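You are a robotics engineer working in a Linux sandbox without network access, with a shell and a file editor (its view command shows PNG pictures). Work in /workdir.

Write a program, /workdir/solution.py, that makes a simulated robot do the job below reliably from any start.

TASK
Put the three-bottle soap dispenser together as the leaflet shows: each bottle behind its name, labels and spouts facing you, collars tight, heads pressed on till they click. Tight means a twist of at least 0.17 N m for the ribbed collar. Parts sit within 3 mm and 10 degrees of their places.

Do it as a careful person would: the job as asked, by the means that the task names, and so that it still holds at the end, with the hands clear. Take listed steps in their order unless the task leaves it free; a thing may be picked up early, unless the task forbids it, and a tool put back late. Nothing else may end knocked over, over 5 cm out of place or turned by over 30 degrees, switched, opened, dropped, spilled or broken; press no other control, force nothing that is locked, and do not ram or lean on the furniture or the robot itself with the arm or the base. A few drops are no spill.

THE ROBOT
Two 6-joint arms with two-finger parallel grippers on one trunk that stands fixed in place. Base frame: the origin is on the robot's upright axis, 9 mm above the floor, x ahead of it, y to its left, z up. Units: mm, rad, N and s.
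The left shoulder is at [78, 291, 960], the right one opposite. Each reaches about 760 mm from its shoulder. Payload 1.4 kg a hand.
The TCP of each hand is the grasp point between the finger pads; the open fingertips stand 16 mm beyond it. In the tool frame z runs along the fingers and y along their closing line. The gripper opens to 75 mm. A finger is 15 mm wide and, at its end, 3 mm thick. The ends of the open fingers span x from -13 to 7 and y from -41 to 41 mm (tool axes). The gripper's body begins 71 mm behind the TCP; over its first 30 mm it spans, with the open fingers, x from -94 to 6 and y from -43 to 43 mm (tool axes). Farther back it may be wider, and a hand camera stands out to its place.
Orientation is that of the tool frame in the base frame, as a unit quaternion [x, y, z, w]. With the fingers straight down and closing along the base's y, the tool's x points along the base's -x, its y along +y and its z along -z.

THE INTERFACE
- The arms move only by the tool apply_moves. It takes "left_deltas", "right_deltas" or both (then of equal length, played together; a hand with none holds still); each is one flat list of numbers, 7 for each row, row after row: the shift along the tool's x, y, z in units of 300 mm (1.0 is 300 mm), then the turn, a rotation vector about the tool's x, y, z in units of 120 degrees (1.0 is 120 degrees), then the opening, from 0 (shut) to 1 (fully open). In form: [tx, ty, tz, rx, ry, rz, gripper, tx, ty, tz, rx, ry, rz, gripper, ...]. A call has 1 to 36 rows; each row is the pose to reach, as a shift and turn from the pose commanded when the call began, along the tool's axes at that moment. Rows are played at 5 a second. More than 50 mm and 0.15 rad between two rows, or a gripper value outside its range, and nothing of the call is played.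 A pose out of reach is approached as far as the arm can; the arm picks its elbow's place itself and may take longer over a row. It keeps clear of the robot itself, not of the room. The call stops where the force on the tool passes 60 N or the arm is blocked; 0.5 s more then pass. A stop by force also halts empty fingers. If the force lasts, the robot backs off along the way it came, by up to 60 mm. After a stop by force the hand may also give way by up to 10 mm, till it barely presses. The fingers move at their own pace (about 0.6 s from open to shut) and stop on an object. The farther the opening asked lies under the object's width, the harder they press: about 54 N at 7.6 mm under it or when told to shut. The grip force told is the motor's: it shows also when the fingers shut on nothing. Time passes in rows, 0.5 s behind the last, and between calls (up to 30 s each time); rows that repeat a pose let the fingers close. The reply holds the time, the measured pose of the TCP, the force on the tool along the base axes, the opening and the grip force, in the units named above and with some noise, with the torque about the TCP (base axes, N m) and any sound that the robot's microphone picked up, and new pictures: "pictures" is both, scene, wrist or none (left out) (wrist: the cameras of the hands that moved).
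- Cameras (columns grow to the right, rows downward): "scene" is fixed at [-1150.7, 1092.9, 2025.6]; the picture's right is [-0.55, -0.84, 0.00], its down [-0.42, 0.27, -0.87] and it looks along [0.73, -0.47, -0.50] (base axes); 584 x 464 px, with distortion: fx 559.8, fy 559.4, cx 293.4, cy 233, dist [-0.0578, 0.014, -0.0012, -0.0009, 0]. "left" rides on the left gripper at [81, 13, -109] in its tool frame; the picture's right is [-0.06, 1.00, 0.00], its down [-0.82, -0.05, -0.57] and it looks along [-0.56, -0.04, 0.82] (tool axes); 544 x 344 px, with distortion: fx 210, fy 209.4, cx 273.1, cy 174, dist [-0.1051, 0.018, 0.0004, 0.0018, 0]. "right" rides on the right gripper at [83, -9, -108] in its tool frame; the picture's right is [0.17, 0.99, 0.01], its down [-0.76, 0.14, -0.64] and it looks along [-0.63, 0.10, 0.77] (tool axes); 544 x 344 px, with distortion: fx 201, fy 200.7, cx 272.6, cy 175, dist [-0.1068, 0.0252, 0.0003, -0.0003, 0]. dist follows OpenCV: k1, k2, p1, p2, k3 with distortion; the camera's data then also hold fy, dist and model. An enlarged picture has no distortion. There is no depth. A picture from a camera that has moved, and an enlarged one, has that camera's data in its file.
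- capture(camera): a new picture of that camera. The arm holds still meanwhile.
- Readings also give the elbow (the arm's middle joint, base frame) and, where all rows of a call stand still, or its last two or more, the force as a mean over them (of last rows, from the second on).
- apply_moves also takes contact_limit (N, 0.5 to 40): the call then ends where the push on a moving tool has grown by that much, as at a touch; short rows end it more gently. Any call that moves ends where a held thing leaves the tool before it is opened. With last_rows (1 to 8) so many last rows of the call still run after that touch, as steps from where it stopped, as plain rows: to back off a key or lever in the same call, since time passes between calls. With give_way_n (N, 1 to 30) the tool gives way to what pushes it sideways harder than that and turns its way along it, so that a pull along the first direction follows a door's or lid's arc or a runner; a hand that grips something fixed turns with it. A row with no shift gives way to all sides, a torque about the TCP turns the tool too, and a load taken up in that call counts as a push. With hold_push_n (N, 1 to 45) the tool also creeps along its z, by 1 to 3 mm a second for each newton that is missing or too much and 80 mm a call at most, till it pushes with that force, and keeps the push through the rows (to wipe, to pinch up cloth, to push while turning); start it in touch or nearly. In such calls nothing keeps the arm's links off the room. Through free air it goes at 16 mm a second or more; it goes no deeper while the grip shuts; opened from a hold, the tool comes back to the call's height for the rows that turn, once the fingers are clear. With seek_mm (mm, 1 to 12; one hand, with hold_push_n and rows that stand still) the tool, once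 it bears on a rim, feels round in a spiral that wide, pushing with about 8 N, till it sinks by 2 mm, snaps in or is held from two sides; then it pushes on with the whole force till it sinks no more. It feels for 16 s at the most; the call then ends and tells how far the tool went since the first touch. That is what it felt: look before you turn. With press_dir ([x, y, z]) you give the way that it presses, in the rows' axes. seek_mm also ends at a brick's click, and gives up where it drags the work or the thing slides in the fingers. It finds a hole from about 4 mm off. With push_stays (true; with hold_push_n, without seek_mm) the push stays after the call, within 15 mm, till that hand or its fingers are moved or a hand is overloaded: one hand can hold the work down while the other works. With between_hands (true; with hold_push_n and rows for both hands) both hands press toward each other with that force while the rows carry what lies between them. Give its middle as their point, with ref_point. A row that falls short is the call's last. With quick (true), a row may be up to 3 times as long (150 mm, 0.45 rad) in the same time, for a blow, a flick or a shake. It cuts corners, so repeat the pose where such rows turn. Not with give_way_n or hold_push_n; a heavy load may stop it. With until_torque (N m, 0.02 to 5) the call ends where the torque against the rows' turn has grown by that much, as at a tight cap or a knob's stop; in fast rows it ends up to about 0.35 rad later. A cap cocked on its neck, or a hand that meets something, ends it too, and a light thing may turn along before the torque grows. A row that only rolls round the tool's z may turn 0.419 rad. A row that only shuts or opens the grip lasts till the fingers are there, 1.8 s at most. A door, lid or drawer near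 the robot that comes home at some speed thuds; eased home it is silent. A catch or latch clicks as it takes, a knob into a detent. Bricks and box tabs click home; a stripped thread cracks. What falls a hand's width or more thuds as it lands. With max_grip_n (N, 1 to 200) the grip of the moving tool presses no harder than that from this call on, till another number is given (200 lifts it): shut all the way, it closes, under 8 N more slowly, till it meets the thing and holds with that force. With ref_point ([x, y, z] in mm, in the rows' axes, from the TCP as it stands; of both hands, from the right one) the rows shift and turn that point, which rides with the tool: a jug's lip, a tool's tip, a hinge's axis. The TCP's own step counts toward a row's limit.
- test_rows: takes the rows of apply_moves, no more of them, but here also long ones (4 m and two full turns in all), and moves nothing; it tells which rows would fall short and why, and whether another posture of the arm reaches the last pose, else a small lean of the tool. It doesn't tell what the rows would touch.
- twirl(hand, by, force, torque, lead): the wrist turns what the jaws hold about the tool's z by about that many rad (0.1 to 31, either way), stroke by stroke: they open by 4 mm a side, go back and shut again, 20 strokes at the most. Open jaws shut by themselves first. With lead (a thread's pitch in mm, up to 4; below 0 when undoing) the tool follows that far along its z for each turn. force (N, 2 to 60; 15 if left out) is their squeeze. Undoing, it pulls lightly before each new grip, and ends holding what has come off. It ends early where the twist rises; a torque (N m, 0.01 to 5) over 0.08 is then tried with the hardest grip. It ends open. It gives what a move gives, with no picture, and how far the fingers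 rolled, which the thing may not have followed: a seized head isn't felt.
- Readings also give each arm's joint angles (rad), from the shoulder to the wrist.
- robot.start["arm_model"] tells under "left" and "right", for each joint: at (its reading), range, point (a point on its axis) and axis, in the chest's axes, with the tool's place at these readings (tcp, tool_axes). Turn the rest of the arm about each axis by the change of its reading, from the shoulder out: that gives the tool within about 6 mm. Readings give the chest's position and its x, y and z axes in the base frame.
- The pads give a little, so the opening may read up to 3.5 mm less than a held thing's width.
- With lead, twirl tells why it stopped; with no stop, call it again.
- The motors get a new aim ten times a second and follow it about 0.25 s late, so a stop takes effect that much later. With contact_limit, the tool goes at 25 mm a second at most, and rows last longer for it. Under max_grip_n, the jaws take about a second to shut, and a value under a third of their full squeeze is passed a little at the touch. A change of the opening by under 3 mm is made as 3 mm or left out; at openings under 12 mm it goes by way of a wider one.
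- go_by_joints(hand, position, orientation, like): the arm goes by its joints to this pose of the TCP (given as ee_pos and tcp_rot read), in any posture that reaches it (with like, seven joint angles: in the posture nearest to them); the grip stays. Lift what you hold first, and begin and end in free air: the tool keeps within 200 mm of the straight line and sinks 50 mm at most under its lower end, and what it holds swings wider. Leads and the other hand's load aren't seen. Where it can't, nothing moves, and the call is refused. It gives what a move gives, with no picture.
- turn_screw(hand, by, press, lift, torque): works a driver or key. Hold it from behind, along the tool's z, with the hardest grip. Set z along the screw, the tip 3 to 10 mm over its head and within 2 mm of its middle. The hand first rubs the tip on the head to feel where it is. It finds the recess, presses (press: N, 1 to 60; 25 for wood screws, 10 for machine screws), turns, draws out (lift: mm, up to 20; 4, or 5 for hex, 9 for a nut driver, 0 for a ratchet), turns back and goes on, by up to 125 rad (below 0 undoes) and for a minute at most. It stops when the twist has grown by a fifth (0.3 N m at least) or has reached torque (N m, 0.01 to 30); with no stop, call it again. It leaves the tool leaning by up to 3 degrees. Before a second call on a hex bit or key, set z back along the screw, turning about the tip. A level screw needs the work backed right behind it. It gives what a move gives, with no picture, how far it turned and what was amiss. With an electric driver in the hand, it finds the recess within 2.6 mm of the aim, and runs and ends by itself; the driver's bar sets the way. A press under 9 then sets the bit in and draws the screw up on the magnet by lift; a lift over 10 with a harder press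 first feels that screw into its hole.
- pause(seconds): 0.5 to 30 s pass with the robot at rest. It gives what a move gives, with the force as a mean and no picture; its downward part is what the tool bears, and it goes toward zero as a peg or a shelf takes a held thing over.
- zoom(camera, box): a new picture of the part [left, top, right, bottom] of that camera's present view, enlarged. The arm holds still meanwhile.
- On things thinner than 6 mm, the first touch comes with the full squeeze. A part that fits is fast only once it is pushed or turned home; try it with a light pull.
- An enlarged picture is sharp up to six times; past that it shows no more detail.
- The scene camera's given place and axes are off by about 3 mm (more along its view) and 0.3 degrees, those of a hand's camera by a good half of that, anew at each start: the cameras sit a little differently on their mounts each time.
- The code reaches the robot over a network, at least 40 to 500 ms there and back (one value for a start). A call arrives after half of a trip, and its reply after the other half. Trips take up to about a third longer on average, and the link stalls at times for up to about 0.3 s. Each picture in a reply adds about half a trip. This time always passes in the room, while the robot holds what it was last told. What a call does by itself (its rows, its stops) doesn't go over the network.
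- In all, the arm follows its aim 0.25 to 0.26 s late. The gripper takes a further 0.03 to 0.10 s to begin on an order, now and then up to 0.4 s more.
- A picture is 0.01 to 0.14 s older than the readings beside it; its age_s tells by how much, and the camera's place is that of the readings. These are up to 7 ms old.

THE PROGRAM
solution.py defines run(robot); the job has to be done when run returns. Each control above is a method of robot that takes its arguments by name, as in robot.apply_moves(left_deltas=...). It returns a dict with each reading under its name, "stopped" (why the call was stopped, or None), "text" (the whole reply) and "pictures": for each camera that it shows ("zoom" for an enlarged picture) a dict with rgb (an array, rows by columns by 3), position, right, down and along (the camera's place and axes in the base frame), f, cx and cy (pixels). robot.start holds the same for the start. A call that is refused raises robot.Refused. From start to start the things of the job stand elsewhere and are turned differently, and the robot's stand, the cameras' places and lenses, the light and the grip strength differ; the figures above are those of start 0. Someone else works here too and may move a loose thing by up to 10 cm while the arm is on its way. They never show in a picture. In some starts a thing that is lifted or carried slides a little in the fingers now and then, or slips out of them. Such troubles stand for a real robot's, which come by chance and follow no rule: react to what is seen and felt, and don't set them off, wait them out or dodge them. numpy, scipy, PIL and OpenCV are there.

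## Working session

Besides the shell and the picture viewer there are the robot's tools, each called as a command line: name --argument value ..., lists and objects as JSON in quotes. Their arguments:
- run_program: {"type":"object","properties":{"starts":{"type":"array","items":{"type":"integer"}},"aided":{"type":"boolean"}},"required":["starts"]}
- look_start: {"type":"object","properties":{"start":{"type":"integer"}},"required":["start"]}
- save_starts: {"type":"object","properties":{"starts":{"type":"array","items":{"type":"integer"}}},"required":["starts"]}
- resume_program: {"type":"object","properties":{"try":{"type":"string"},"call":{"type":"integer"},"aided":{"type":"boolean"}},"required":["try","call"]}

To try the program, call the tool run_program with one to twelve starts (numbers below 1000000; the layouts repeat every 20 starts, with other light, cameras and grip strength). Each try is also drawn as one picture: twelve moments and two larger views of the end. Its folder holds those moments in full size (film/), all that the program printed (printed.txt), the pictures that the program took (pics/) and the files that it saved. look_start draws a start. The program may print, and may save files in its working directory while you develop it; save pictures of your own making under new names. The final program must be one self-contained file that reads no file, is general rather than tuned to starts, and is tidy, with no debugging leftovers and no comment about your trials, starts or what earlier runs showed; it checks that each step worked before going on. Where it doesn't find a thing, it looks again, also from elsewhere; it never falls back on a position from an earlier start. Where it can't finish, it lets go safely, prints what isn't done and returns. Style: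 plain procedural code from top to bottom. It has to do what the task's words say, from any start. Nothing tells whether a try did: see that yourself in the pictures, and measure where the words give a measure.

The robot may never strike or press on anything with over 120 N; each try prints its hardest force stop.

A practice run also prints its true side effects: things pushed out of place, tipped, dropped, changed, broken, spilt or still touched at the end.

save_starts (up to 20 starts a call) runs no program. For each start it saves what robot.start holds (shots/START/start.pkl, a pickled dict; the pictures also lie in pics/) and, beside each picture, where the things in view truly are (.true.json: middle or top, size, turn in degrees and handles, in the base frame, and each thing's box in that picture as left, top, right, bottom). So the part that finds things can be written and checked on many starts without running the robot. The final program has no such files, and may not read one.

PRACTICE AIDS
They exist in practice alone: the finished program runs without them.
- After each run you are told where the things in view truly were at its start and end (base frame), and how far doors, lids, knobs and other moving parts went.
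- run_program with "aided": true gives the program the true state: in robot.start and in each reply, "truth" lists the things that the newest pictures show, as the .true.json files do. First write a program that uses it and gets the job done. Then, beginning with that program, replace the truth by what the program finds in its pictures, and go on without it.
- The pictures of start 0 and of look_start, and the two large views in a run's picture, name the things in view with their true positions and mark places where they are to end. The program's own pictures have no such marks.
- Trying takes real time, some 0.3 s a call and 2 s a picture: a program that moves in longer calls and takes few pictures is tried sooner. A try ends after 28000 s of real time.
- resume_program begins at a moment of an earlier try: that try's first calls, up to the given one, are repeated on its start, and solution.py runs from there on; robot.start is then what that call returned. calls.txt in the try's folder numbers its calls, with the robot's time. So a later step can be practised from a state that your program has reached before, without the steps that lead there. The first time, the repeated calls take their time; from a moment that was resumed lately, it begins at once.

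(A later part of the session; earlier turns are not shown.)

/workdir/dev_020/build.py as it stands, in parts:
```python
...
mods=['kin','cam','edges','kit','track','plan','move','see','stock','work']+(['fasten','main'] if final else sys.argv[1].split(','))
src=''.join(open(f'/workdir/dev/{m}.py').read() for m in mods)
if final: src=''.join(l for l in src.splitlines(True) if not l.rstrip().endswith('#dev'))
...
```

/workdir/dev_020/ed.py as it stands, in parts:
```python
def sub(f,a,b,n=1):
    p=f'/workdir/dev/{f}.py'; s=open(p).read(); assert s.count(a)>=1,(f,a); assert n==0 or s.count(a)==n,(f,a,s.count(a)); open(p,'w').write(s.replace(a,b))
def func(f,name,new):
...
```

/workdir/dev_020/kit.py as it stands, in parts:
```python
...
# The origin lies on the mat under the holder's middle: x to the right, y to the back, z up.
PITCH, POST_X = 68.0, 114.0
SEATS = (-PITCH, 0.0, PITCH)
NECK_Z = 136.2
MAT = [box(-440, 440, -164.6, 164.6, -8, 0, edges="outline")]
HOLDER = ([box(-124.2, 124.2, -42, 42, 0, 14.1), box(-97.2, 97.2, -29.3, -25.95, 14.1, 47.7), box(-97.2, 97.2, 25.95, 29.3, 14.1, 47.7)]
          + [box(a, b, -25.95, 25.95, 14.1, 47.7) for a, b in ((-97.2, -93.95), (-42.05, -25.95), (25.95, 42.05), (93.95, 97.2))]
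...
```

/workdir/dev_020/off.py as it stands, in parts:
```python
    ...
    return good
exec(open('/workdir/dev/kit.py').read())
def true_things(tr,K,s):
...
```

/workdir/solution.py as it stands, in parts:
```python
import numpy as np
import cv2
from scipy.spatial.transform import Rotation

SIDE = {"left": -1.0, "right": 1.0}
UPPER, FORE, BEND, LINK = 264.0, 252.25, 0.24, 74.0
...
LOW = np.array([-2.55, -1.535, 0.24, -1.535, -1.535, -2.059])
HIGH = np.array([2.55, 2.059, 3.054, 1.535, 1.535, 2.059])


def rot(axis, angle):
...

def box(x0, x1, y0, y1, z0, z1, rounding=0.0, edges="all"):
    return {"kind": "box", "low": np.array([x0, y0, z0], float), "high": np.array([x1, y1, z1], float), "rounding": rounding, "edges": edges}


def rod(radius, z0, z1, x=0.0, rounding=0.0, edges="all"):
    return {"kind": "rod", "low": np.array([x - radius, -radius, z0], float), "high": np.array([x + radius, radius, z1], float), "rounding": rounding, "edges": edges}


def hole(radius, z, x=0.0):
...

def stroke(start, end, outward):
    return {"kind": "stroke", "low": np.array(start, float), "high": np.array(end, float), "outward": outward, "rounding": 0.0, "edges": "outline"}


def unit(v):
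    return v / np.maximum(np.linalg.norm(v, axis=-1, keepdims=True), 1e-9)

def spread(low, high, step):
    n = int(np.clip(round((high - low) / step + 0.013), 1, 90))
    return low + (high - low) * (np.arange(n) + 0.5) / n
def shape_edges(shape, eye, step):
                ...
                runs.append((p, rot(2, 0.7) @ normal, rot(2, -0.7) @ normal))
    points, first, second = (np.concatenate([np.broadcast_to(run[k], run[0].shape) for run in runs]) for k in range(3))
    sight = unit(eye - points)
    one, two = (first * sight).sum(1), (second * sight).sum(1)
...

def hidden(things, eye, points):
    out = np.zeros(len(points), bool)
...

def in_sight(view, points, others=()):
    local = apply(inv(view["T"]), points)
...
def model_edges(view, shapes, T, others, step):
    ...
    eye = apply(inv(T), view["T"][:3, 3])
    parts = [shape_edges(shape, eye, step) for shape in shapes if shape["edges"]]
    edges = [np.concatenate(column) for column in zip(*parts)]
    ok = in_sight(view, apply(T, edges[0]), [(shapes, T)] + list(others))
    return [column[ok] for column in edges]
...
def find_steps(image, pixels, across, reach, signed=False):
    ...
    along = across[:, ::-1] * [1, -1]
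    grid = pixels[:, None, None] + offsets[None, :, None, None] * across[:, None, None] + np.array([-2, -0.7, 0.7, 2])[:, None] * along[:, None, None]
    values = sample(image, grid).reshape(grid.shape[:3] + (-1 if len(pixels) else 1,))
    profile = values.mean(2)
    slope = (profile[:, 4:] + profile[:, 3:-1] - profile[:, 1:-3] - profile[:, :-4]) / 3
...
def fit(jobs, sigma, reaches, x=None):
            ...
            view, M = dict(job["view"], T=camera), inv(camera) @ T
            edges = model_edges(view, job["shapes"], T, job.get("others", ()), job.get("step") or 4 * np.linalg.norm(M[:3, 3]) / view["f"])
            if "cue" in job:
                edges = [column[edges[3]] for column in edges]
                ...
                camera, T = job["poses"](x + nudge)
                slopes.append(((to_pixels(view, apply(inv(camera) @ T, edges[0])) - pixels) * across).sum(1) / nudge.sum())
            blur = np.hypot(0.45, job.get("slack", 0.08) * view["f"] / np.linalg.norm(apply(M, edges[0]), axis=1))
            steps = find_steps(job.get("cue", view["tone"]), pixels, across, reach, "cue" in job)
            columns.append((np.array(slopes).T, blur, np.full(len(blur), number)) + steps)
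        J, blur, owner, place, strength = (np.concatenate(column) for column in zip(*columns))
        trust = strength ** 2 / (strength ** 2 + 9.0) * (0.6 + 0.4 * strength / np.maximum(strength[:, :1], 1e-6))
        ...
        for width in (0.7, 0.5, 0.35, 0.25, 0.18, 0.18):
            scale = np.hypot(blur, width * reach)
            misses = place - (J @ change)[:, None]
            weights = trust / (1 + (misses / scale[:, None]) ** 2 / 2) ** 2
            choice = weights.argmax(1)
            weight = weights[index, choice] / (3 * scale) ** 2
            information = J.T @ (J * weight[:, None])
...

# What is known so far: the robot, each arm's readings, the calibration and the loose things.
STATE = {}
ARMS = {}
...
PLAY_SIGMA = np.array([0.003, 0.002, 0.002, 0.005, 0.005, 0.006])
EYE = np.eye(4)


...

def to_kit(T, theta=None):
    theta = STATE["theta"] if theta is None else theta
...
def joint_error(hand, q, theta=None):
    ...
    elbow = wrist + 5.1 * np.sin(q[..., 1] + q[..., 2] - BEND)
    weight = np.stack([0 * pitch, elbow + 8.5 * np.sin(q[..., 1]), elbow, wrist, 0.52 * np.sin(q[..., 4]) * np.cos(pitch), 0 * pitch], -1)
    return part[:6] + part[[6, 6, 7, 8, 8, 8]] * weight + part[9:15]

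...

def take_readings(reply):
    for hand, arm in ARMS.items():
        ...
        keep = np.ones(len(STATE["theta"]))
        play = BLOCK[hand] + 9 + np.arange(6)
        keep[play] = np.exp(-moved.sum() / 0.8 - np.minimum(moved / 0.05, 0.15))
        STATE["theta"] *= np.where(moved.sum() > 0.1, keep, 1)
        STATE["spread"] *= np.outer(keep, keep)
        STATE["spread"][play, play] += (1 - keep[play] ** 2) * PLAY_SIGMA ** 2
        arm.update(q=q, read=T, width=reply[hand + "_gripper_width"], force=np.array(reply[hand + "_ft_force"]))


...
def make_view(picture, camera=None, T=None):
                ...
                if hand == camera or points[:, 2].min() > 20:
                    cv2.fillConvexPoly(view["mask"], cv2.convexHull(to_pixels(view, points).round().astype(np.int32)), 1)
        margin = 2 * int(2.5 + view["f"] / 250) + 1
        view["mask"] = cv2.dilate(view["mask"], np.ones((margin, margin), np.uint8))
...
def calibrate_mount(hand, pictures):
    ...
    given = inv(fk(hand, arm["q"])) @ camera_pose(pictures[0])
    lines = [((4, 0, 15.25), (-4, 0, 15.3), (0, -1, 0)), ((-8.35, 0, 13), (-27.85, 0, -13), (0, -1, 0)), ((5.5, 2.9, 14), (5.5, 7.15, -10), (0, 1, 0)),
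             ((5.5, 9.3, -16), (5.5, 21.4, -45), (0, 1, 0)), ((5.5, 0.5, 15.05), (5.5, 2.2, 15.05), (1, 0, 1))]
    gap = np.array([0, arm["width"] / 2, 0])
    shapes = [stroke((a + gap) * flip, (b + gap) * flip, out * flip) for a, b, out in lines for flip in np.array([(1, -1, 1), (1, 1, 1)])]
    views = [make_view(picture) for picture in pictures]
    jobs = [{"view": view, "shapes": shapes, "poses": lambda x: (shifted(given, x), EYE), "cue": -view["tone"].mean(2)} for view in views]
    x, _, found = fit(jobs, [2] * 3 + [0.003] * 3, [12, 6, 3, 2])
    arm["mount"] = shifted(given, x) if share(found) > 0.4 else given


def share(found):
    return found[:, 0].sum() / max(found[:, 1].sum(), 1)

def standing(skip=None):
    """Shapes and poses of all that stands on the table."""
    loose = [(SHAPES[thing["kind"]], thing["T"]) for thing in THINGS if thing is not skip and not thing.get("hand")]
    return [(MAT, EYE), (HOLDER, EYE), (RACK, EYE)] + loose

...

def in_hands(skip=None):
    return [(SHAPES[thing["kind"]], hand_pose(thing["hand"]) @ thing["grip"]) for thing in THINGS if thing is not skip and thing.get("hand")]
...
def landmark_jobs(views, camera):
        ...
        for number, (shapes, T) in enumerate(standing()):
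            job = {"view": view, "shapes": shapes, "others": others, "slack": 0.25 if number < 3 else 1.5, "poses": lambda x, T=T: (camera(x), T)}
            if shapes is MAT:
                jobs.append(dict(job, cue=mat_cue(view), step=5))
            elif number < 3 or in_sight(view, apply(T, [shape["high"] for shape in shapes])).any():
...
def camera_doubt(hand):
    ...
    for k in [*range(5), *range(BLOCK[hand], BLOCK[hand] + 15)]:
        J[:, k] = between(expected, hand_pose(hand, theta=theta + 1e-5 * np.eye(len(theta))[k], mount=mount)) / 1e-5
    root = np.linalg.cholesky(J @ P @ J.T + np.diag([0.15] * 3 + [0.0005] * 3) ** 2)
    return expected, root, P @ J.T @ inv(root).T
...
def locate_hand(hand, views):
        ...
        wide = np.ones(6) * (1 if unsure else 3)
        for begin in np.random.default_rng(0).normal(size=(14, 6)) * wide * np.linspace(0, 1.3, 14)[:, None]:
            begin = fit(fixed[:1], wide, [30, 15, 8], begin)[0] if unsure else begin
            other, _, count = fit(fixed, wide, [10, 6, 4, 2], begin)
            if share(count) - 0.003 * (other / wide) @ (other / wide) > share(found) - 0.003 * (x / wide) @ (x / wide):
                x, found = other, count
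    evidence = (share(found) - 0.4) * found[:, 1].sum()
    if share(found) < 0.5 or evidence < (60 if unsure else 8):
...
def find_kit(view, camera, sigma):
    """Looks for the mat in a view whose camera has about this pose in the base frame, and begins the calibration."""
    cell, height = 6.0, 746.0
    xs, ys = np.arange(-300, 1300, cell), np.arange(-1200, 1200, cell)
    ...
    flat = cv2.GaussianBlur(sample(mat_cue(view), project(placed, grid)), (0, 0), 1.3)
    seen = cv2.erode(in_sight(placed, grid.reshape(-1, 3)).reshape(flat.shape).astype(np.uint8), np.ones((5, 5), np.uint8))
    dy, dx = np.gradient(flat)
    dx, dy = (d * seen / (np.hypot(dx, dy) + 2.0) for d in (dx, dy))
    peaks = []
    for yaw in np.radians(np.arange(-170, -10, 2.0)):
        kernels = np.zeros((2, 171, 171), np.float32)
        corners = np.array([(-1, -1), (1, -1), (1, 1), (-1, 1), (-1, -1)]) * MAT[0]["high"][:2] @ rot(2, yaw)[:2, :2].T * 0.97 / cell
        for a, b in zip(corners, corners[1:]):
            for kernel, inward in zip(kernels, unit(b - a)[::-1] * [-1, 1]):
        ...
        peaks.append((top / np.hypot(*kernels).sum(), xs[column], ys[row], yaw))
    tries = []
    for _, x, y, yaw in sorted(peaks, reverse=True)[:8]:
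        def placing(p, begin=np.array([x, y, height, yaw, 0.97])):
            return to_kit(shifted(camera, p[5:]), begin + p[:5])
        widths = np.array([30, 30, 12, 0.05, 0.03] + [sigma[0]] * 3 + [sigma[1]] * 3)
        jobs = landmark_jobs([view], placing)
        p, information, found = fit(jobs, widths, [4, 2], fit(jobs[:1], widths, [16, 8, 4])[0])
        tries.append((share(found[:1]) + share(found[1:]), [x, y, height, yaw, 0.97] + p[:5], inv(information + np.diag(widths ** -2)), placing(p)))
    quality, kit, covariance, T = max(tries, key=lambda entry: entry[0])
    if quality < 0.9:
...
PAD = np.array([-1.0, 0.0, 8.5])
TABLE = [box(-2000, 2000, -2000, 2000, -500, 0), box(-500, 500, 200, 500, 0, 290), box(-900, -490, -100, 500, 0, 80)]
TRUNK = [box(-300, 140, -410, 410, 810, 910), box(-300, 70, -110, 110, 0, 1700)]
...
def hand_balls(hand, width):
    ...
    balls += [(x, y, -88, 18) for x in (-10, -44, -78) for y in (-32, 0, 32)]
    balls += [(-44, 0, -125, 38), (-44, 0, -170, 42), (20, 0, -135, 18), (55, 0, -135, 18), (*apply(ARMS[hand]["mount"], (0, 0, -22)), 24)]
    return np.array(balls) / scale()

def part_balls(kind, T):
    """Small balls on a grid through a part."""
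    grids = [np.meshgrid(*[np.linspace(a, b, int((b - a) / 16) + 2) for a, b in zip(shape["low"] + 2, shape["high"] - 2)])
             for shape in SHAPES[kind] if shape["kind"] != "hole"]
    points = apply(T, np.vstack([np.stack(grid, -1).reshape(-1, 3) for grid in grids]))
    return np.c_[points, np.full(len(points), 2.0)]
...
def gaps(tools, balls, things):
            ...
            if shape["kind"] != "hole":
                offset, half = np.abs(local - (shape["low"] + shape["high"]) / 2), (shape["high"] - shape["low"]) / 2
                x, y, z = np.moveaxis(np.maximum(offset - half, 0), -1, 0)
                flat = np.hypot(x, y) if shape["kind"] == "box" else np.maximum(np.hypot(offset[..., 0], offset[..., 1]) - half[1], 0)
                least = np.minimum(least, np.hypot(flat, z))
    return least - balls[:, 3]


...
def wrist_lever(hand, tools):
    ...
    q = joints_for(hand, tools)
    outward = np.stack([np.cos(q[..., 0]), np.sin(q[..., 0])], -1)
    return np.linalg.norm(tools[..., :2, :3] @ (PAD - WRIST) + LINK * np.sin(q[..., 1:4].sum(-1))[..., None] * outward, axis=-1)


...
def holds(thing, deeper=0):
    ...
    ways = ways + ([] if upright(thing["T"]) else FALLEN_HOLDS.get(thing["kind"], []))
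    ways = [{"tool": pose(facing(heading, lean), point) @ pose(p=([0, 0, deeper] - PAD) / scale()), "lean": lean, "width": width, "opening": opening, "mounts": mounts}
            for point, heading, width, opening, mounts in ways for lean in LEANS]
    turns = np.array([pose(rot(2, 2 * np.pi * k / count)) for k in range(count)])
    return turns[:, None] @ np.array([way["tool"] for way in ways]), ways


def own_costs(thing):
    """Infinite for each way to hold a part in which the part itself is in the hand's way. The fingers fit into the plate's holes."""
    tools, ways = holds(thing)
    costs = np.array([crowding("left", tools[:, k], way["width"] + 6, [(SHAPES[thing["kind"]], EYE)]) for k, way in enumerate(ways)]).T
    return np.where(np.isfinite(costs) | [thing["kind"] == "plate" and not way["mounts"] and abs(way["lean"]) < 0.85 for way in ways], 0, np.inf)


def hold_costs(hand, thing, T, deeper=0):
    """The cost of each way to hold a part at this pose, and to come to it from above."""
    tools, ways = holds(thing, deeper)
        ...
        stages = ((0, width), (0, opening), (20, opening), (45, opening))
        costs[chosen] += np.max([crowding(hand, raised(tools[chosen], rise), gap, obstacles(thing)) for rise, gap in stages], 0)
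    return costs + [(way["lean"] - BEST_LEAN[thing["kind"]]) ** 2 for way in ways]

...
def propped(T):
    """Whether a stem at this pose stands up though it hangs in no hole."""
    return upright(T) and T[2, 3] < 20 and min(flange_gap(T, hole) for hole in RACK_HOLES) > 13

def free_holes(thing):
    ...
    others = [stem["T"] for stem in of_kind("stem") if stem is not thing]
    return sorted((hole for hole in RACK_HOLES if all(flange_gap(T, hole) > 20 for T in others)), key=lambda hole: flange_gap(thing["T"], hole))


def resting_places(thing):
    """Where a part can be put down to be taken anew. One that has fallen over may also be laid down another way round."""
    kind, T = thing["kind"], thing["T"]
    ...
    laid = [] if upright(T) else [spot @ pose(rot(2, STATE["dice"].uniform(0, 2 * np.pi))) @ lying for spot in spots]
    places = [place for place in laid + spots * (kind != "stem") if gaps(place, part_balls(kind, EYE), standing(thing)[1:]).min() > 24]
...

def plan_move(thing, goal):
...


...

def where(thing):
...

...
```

```bash
cd /workdir && cp solution.py tmp/final_before.py && cat > tmp/tidy1.py <<'EOF'
import sys; sys.path.insert(0,'/workdir/dev')
from ed import *
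def head(f,title):
    p=f'/workdir/dev/{f}.py'; s=open(p).read(); assert s.startswith('\n\n')
    open(p,'w').write('\n\n# ' + f' {title} '.center(118,'-').strip() + '\n' + s[1:])
def doc(f,line,text): sub(f,line+'\n',line+'\n    """'+text+'"""\n')

sub('kin','import numpy as np\nimport cv2\nfrom scipy.spatial.transform import Rotation\n\n','''"""Puts the three-bottle soap dispenser together: bottles, neck plate, pump stems, collars and heads, in that order.

The parts are found by laying the edges of simple models on the pictures. As the joints are soft and their readings
are off, each picture of the kit also calibrates the arm that took it. One hand carries a part while the other one
watches. Each step is checked by sight, feel or sound, and is tried anew where it has not worked.
"""
import cv2
import numpy as np
from scipy.spatial.transform import Rotation

# '''+' Poses and the arms\' geometry '.center(118,'-')+'''

# The arms' links, the wrist's place in the tool's frame, and the joints' ranges.
''')
sub('track','EYE = np.eye(4)\n','')
sub('kin','HIGH = np.array([2.55, 2.059, 3.054, 1.535, 1.535, 2.059])\n','HIGH = np.array([2.55, 2.059, 3.054, 1.535, 1.535, 2.059])\nEYE = np.eye(4)\n')
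head('cam','Cameras, shapes and their edges'); head('kit','The kit'); head('track','Calibration'); head('plan','Planning holds')
head('move','Moving'); head('see','Seeing parts'); head('stock','Finding all parts'); head('work','Handling parts'); head('fasten','Fastening'); head('main','The job')

# cam, edges
func('edges','box','''
def box(x0, x1, y0, y1, z0, z1, rounding=0.0, edges="all"):
    """A block. All its edges show in a picture, or only its outline."""
    low, high = np.array([(x0, y0, z0), (x1, y1, z1)], float)
    return {"kind": "box", "low": low, "high": high, "rounding": rounding, "edges": edges}
''')
func('edges','rod','''
def rod(radius, z0, z1, x=0.0, rounding=0.0, edges="all"):
    return dict(box(x - radius, x + radius, -radius, radius, z0, z1, rounding, edges), kind="rod")
''')
func('edges','stroke','''
def stroke(start, end, outward):
    """A single straight edge."""
    return {"kind": "stroke", "low": start, "high": end, "outward": outward, "rounding": 0.0, "edges": "outline"}
''')
sub('edges','''    points, first, second = (np.concatenate([np.broadcast_to(run[k], run[0].shape) for run in runs]) for k in range(3))
''','''    points, first, second = np.concatenate([np.broadcast_arrays(*run) for run in runs], 1)
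''')
doc('edges','def hidden(things, eye, points):','Which points are hidden from the eye by things, each given as its shapes and its pose.')
doc('edges','def in_sight(view, points, others=()):','Which points lie in a view and are covered neither by a gripper nor by the other things.')
sub('edges','''    parts = [shape_edges(shape, eye, step) for shape in shapes if shape["edges"]]
    edges = [np.concatenate(column) for column in zip(*parts)]
''','''    edges = joined([shape_edges(shape, eye, step) for shape in shapes])
''')
sub('edges','def spread(low, high, step):\n','''def joined(tables):
    return [np.concatenate(column) for column in zip(*tables)]


def spread(low, high, step):
    """The middles of equal pieces of a span, each about a step long."""
''')
sub('edges','''    grid = pixels[:, None, None] + offsets[None, :, None, None] * across[:, None, None] + np.array([-2, -0.7, 0.7, 2])[:, None] * along[:, None, None]
''','''    grid = pixels[:, None, None] + offsets[None, :, None, None] * across[:, None, None]
    grid = grid + np.array([-2, -0.7, 0.7, 2])[:, None] * along[:, None, None]
''')
sub('edges','''            edges = model_edges(view, job["shapes"], T, job.get("others", ()), job.get("step") or 4 * np.linalg.norm(M[:3, 3]) / view["f"])
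''','''            step = job.get("step") or 4 * np.linalg.norm(M[:3, 3]) / view["f"]
            edges = model_edges(view, job["shapes"], T, job.get("others", ()), step)
''')
sub('edges','''                slopes.append(((to_pixels(view, apply(inv(camera) @ T, edges[0])) - pixels) * across).sum(1) / nudge.sum())
''','''                moved = to_pixels(view, apply(inv(camera) @ T, edges[0]))
                slopes.append(((moved - pixels) * across).sum(1) / nudge.sum())
''')
sub('edges','(np.concatenate(column) for column in zip(*columns))','joined(columns)')
sub('edges','scale = np.hypot(blur, width * reach)','leeway = np.hypot(blur, width * reach)')
sub('edges','misses / scale[:, None]','misses / leeway[:, None]')
sub('edges','(3 * scale) ** 2','(3 * leeway) ** 2')

# kit
p='/workdir/dev/kit.py'; s=open(p).read(); s=s[:s.index('HOLDER =')]+'''HOLDER = [
    box(-124.2, 124.2, -42, 42, 0, 14.1),
    *[box(-97.2, 97.2, *y, 14.1, 47.7) for y in ((-29.3, -25.95), (25.95, 29.3))],
    *[box(*x, -25.95, 25.95, 14.1, 47.7) for x in ((-97.2, -93.95), (-42.05, -25.95), (25.95, 42.05), (93.95, 97.2))],
    *[rod(3.9, 14.1, 129.7, x) for x in POSTS],
    *[box(x - 29, x + 29, -29.95, -29.85, 23, 39, edges="outline") for x in SEATS],
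]
RACK = [
    box(225.4, 375, 90.1, 129.9, 104.2, 110.1),
    *[box(*x, 90.1, 129.9, 0, 104.2) for x in ((225.4, 232.7), (367.7, 375))],
]
RACK_HOLES = [pose(p=(x, 110.7, 5)) for x in (251.5, 299.8, 348.1)]
SHAPES = {
    "bottle": [box(-25, 25, -25, 25, -0.35, 100.5, (5.8, 5.8, 2.1)), rod(11.5, 100, 122), hole(7.2, 122)],
    "plate": [box(-125, 125, -20, 20, 0, 6), *[hole(12.85, 6, x) for x in SEATS], *[hole(4.45, 6, x) for x in POSTS]],
    "stem": [rod(2.5, 0, 66, edges="outline"), rod(6.5, 74, 105.2, edges="outline"), rod(10.95, 105.2, 107.2),
             rod(6.8, 107.2, 127.2, rounding=0.8), rod(3.95, 127.2, 138, rounding=0.8)],
    "collar": [rod(16.55, 0, 16.2, rounding=0.8), hole(7.3, 16.2)],
    "head": [rod(12.9, 15, 21, rounding=1.7), rod(10.9, 0, 15), box(-3.95, 3.95, -33.9, -8, 14.1, 20, 1.7)],
}
'''; open(p,'w').write(s)
sub('kit','PITCH, POST_X = 68.0, 114.0\nSEATS = (-PITCH, 0.0, PITCH)\n','PITCH = 68.0\nSEATS = (-PITCH, 0.0, PITCH)\nPOSTS = (-114.0, 114.0)\n')

# track
doc('track','def to_kit(T, theta=None):',"A pose of the base frame in the kit's frame, by the present calibration or by another one.")
doc('track','def take_readings(reply):',"Keeps each arm's readings. The joints' play is known the less, the farther they have moved.")
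sub('track','''    weight = np.stack([0 * pitch, elbow + 8.5 * np.sin(q[..., 1]), elbow, wrist, 0.52 * np.sin(q[..., 4]) * np.cos(pitch), 0 * pitch], -1)
''','''    shoulder = elbow + 8.5 * np.sin(q[..., 1])
    weight = np.stack([0 * pitch, shoulder, elbow, wrist, 0.52 * np.sin(q[..., 4]) * np.cos(pitch), 0 * pitch], -1)
''')
sub('track','''        play = BLOCK[hand] + 9 + np.arange(6)
        keep[play] =''','''        plays = BLOCK[hand] + 9 + np.arange(6)
        keep[plays] =''')
sub('track','[play, play] += (1 - keep[play] ** 2)','[plays, plays] += (1 - keep[plays] ** 2)')
sub('track','''width=reply[hand + "_gripper_width"], force=np.array(reply[hand + "_ft_force"]))
''','''width=reply[hand + "_gripper_width"])
        arm.update(force=np.array(reply[hand + "_ft_force"]))  #dev
''')
sub('track','''                    cv2.fillConvexPoly(view["mask"], cv2.convexHull(to_pixels(view, points).round().astype(np.int32)), 1)
''','''                    outline = cv2.convexHull(to_pixels(view, points).round().astype(np.int32))
                    cv2.fillConvexPoly(view["mask"], outline, 1)
''')
sub('track','''    lines = [((4, 0, 15.25), (-4, 0, 15.3), (0, -1, 0)), ((-8.35, 0, 13), (-27.85, 0, -13), (0, -1, 0)), ((5.5, 2.9, 14), (5.5, 7.15, -10), (0, 1, 0)),
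             ((5.5, 9.3, -16), (5.5, 21.4, -45), (0, 1, 0)), ((5.5, 0.5, 15.05), (5.5, 2.2, 15.05), (1, 0, 1))]
    gap = np.array([0, arm["width"] / 2, 0])
    shapes = [stroke((a + gap) * flip, (b + gap) * flip, out * flip) for a, b, out in lines for flip in np.array([(1, -1, 1), (1, 1, 1)])]
    views = [make_view(picture) for picture in pictures]
    jobs = [{"view": view, "shapes": shapes, "poses": lambda x: (shifted(given, x), EYE), "cue": -view["tone"].mean(2)} for view in views]
''','''    lines = [
        ((4, 0, 15.25), (-4, 0, 15.3), (0, -1, 0)),
        ((-8.35, 0, 13), (-27.85, 0, -13), (0, -1, 0)),
        ((5.5, 2.9, 14), (5.5, 7.15, -10), (0, 1, 0)),
        ((5.5, 9.3, -16), (5.5, 21.4, -45), (0, 1, 0)),
        ((5.5, 0.5, 15.05), (5.5, 2.2, 15.05), (1, 0, 1)),
    ]
    gap, flips = np.array([0, arm["width"] / 2, 0]), np.array([(1, -1, 1), (1, 1, 1)])
    shapes = [stroke((a + gap) * flip, (b + gap) * flip, out * flip) for a, b, out in lines for flip in flips]
    jobs = [{"view": view, "shapes": shapes, "poses": lambda x: (shifted(given, x), EYE), "cue": -view["tone"].mean(2)}
            for view in map(make_view, pictures)]
''')
doc('track','def share(found):','How much of the edges that fit looked for it has found.')
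sub('track','''    loose = [(SHAPES[thing["kind"]], thing["T"]) for thing in THINGS if thing is not skip and not thing.get("hand")]
''','''    loose = [(SHAPES[thing["kind"]], thing["T"]) for thing in THINGS if thing is not skip and "hand" not in thing]
''')
func('track','in_hands','''
def where(thing):
    return hand_pose(thing["hand"]) @ thing["grip"] if "hand" in thing else thing["T"]


def in_hands(skip=None):
    """Shapes and poses of what the hands hold."""
    return [(SHAPES[thing["kind"]], where(thing)) for thing in THINGS if thing is not skip and "hand" in thing]
''')
func('see','where','')
sub('track','''            job = {"view": view, "shapes": shapes, "others": others, "slack": 0.25 if number < 3 else 1.5, "poses": lambda x, T=T: (camera(x), T)}
''','''            job = {"view": view, "shapes": shapes, "others": others, "slack": 0.25 if number < 3 else 1.5,
                   "poses": lambda x, T=T: (camera(x), T)}
''')
sub('track','''        J[:, k] = between(expected, hand_pose(hand, theta=theta + 1e-5 * np.eye(len(theta))[k], mount=mount)) / 1e-5
''','''        J[:, k] = between(expected, hand_pose(hand, theta=theta + 1e-5 * np.eye(len(theta))[k], mount=mount)) / 1e-5
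''')
sub('track','''        for begin in np.random.default_rng(0).normal(size=(14, 6)) * wide * np.linspace(0, 1.3, 14)[:, None]:
            begin = fit(fixed[:1], wide, [30, 15, 8], begin)[0] if unsure else begin
            other, _, count = fit(fixed, wide, [10, 6, 4, 2], begin)
            if share(count) - 0.003 * (other / wide) @ (other / wide) > share(found) - 0.003 * (x / wide) @ (x / wide):
                x, found = other, count
''','''        for guess in np.random.default_rng(0).normal(size=(14, 6)) * wide * np.linspace(0, 1.3, 14)[:, None]:
            guess = fit(fixed[:1], wide, [30, 15, 8], guess)[0] if unsure else guess
            guess, _, count = fit(fixed, wide, [10, 6, 4, 2], guess)
            if share(count) - 0.003 * np.sum((guess / wide) ** 2) > share(found) - 0.003 * np.sum((x / wide) ** 2):
                x, found = guess, count
''')
sub('track','''    seen = cv2.erode(in_sight(placed, grid.reshape(-1, 3)).reshape(flat.shape).astype(np.uint8), np.ones((5, 5), np.uint8))
''','''    seen = in_sight(placed, grid.reshape(-1, 3)).reshape(flat.shape)
    seen = cv2.erode(seen.astype(np.uint8), np.ones((5, 5), np.uint8))
''')
sub('track','''    peaks = []
    for yaw in np.radians(np.arange(-170, -10, 2.0)):''','''    outline, peaks = np.array([(-1, -1), (1, -1), (1, 1), (-1, 1), (-1, -1)]) * MAT[0]["high"][:2], []
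    for yaw in np.radians(np.arange(-170, -10, 2.0)):''')
sub('track','''        corners = np.array([(-1, -1), (1, -1), (1, 1), (-1, 1), (-1, -1)]) * MAT[0]["high"][:2] @ rot(2, yaw)[:2, :2].T * 0.97 / cell
''','''        corners = outline @ rot(2, yaw)[:2, :2].T * size / cell
''')
sub('track','cell, height = 6.0, 746.0','cell, height, size = 6.0, 746.0, 0.97')
sub('track','''    tries = []
    for _, x, y, yaw in sorted(peaks, reverse=True)[:8]:
        def placing(p, begin=np.array([x, y, height, yaw, 0.97])):
            return to_kit(shifted(camera, p[5:]), begin + p[:5])
        widths = np.array([30, 30, 12, 0.05, 0.03] + [sigma[0]] * 3 + [sigma[1]] * 3)
''','''    widths, tries = np.array([30, 30, 12, 0.05, 0.03] + [sigma[0]] * 3 + [sigma[1]] * 3), []
    for _, x, y, yaw in sorted(peaks, reverse=True)[:8]:
        guess = np.array([x, y, height, yaw, size])

        def placing(p, guess=guess):
            return to_kit(shifted(camera, p[5:]), guess + p[:5])

''')
sub('track','''        tries.append((share(found[:1]) + share(found[1:]), [x, y, height, yaw, 0.97] + p[:5], inv(information + np.diag(widths ** -2)), placing(p)))
''','''        covariance = inv(information + np.diag(widths ** -2))
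        tries.append((share(found[:1]) + share(found[1:]), guess + p[:5], covariance, placing(p)))
''')
sub('track','"""Looks for the mat in a view whose camera has about this pose in the base frame, and begins the calibration."""','"""Measures the mat\'s place, height, turn and size in a view whose camera has about this pose in the base frame."""')
sub('track','# What is known so far: the robot, each arm\'s readings, the calibration and the loose things.\n','''# What is known so far: the robot and the calibration, each arm's readings, and the parts. A part has a kind and a
# pose T; while it is held also a hand and its pose in it (grip); once it is mounted also a seat.
''')

# plan
sub('plan','''TABLE = [box(-2000, 2000, -2000, 2000, -500, 0), box(-500, 500, 200, 500, 0, 290), box(-900, -490, -100, 500, 0, 80)]''','''TABLE = [box(-2000, 2000, -2000, 2000, -500, 0), box(-500, 500, 200, 500, 0, 290), box(-900, -490, -100, 500, 0, 80)]''')
sub('plan','''    balls += [(-44, 0, -125, 38), (-44, 0, -170, 42), (20, 0, -135, 18), (55, 0, -135, 18), (*apply(ARMS[hand]["mount"], (0, 0, -22)), 24)]
''','''    balls += [(-44, 0, -125, 38), (-44, 0, -170, 42), (20, 0, -135, 18), (55, 0, -135, 18)]
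    balls += [(*apply(ARMS[hand]["mount"], (0, 0, -22)), 24)]
''')
sub('plan','''    grids = [np.meshgrid(*[np.linspace(a, b, int((b - a) / 16) + 2) for a, b in zip(shape["low"] + 2, shape["high"] - 2)])
             for shape in SHAPES[kind] if shape["kind"] != "hole"]
''','''    solids = [zip(shape["low"] + 2, shape["high"] - 2) for shape in SHAPES[kind] if shape["kind"] != "hole"]
    grids = [np.meshgrid(*[np.linspace(a, b, int((b - a) / 16) + 2) for a, b in spans]) for spans in solids]
''')
sub('plan','''                offset, half = np.abs(local - (shape["low"] + shape["high"]) / 2), (shape["high"] - shape["low"]) / 2
                x, y, z = np.moveaxis(np.maximum(offset - half, 0), -1, 0)
                flat = np.hypot(x, y) if shape["kind"] == "box" else np.maximum(np.hypot(offset[..., 0], offset[..., 1]) - half[1], 0)
                least = np.minimum(least, np.hypot(flat, z))
''','''                offset, half = np.abs(local - (shape["low"] + shape["high"]) / 2), (shape["high"] - shape["low"]) / 2
                x, y, z = np.moveaxis(np.maximum(offset - half, 0), -1, 0)
                if shape["kind"] == "rod":
                    x, y = np.maximum(np.hypot(offset[..., 0], offset[..., 1]) - half[1], 0), 0
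                least = np.minimum(least, np.hypot(np.hypot(x, y), z))
''')
sub('plan','''    outward = np.stack([np.cos(q[..., 0]), np.sin(q[..., 0])], -1)
    return np.linalg.norm(tools[..., :2, :3] @ (PAD - WRIST) + LINK * np.sin(q[..., 1:4].sum(-1))[..., None] * outward, axis=-1)
''','''    link = LINK * np.sin(q[..., 1:4].sum(-1))[..., None] * np.stack([np.cos(q[..., 0]), np.sin(q[..., 0])], -1)
    return np.linalg.norm(tools[..., :2, :3] @ (PAD - WRIST) + link, axis=-1)
''')
sub('plan','''    ways = [{"tool": pose(facing(heading, lean), point) @ pose(p=([0, 0, deeper] - PAD) / scale()), "lean": lean, "width": width, "opening": opening, "mounts": mounts}
            for point, heading, width, opening, mounts in ways for lean in LEANS]
''','''    ways = [{"tool": pose(facing(heading, lean), point) @ pose(p=([0, 0, deeper] - PAD) / scale()),
             "lean": lean, "width": width, "opening": opening, "mounts": mounts}
            for point, heading, width, opening, mounts in ways for lean in LEANS]
''')
func('plan','own_costs','''
def own_costs(thing):
    """Infinite for each hold in which the part itself is in the hand's way. The fingers fit into the plate's holes."""
    tools, ways = holds(thing)
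    itself = [(SHAPES[thing["kind"]], EYE)]
    costs = np.array([crowding("left", tools[:, k], way["width"] + 6, itself) for k, way in enumerate(ways)]).T
    in_holes = [thing["kind"] == "plate" and not way["mounts"] and abs(way["lean"]) < 0.85 for way in ways]
    return np.where(np.isfinite(costs) | in_holes, 0, np.inf)
''')
sub('plan','''        costs[chosen] += np.max([crowding(hand, raised(tools[chosen], rise), gap, obstacles(thing)) for rise, gap in stages], 0)
''','''        nearness = [crowding(hand, raised(tools[chosen], rise), gap, obstacles(thing)) for rise, gap in stages]
        costs[chosen] += np.max(nearness, 0)
''')
sub('plan','''    return sorted((hole for hole in RACK_HOLES if all(flange_gap(T, hole) > 20 for T in others)), key=lambda hole: flange_gap(thing["T"], hole))
''','''    free = [place for place in RACK_HOLES if all(flange_gap(T, place) > 20 for T in others)]
    return sorted(free, key=lambda place: flange_gap(thing["T"], place))
''')
sub('plan','min(flange_gap(T, hole) for hole in RACK_HOLES)','min(flange_gap(T, place) for place in RACK_HOLES)')
sub('plan','"""Where a part can be put down to be taken anew. One that has fallen over may also be laid down another way round."""','"""Where a part can be put down to be taken anew. One that has fallen over may also be laid another way round."""')
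sub('plan','''    places = [place for place in laid + spots * (kind != "stem") if gaps(place, part_balls(kind, EYE), standing(thing)[1:]).min() > 24]
''','''    places = laid if kind == "stem" else laid + spots
    places = [place for place in places if gaps(place, part_balls(kind, EYE), standing(thing)[1:]).min() > 24]
''')
sub('plan','''    take = {hand: hold_costs(hand, thing, thing["T"]) + own for hand in ARMS}
    give = {hand: 2 * hold_costs(hand, thing, goal) + own + [0 if way["mounts"] else np.inf for way in ways] for hand in ARMS}
''','''    mounts = [0 if way["mounts"] else np.inf for way in ways]
    pick = {hand: hold_costs(hand, thing, thing["T"]) + own for hand in ARMS}
    give = {hand: 2 * hold_costs(hand, thing, goal) + own + mounts for hand in ARMS}
''')
sub('plan','by_turn(take[hand]','by_turn(pick[hand]',2)
sub('plan','''    return dict(ways[way], cost=costs.min(), hand=hand, tool=tools[heading, way], last=place is goal, to=place @ pose(rot(2, 2 * np.pi * turn / count)))
''','''    to = place @ pose(rot(2, 2 * np.pi * turn / count))
    return dict(ways[way], cost=costs.min(), hand=hand, tool=tools[heading, way], last=place is goal, to=to)
''')
EOF
python3 tmp/tidy1.py && python3 dev/build.py final && python3 dev/lint.py && awk 'length($0)>120{print NR": "length($0)}' solution.py | head -8
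```

```text
unused: ['run']
1869 lines, longest 160
98: 141
685: 122
876: 134
928: 125
949: 142
964: 128
966: 127
974: 131
```

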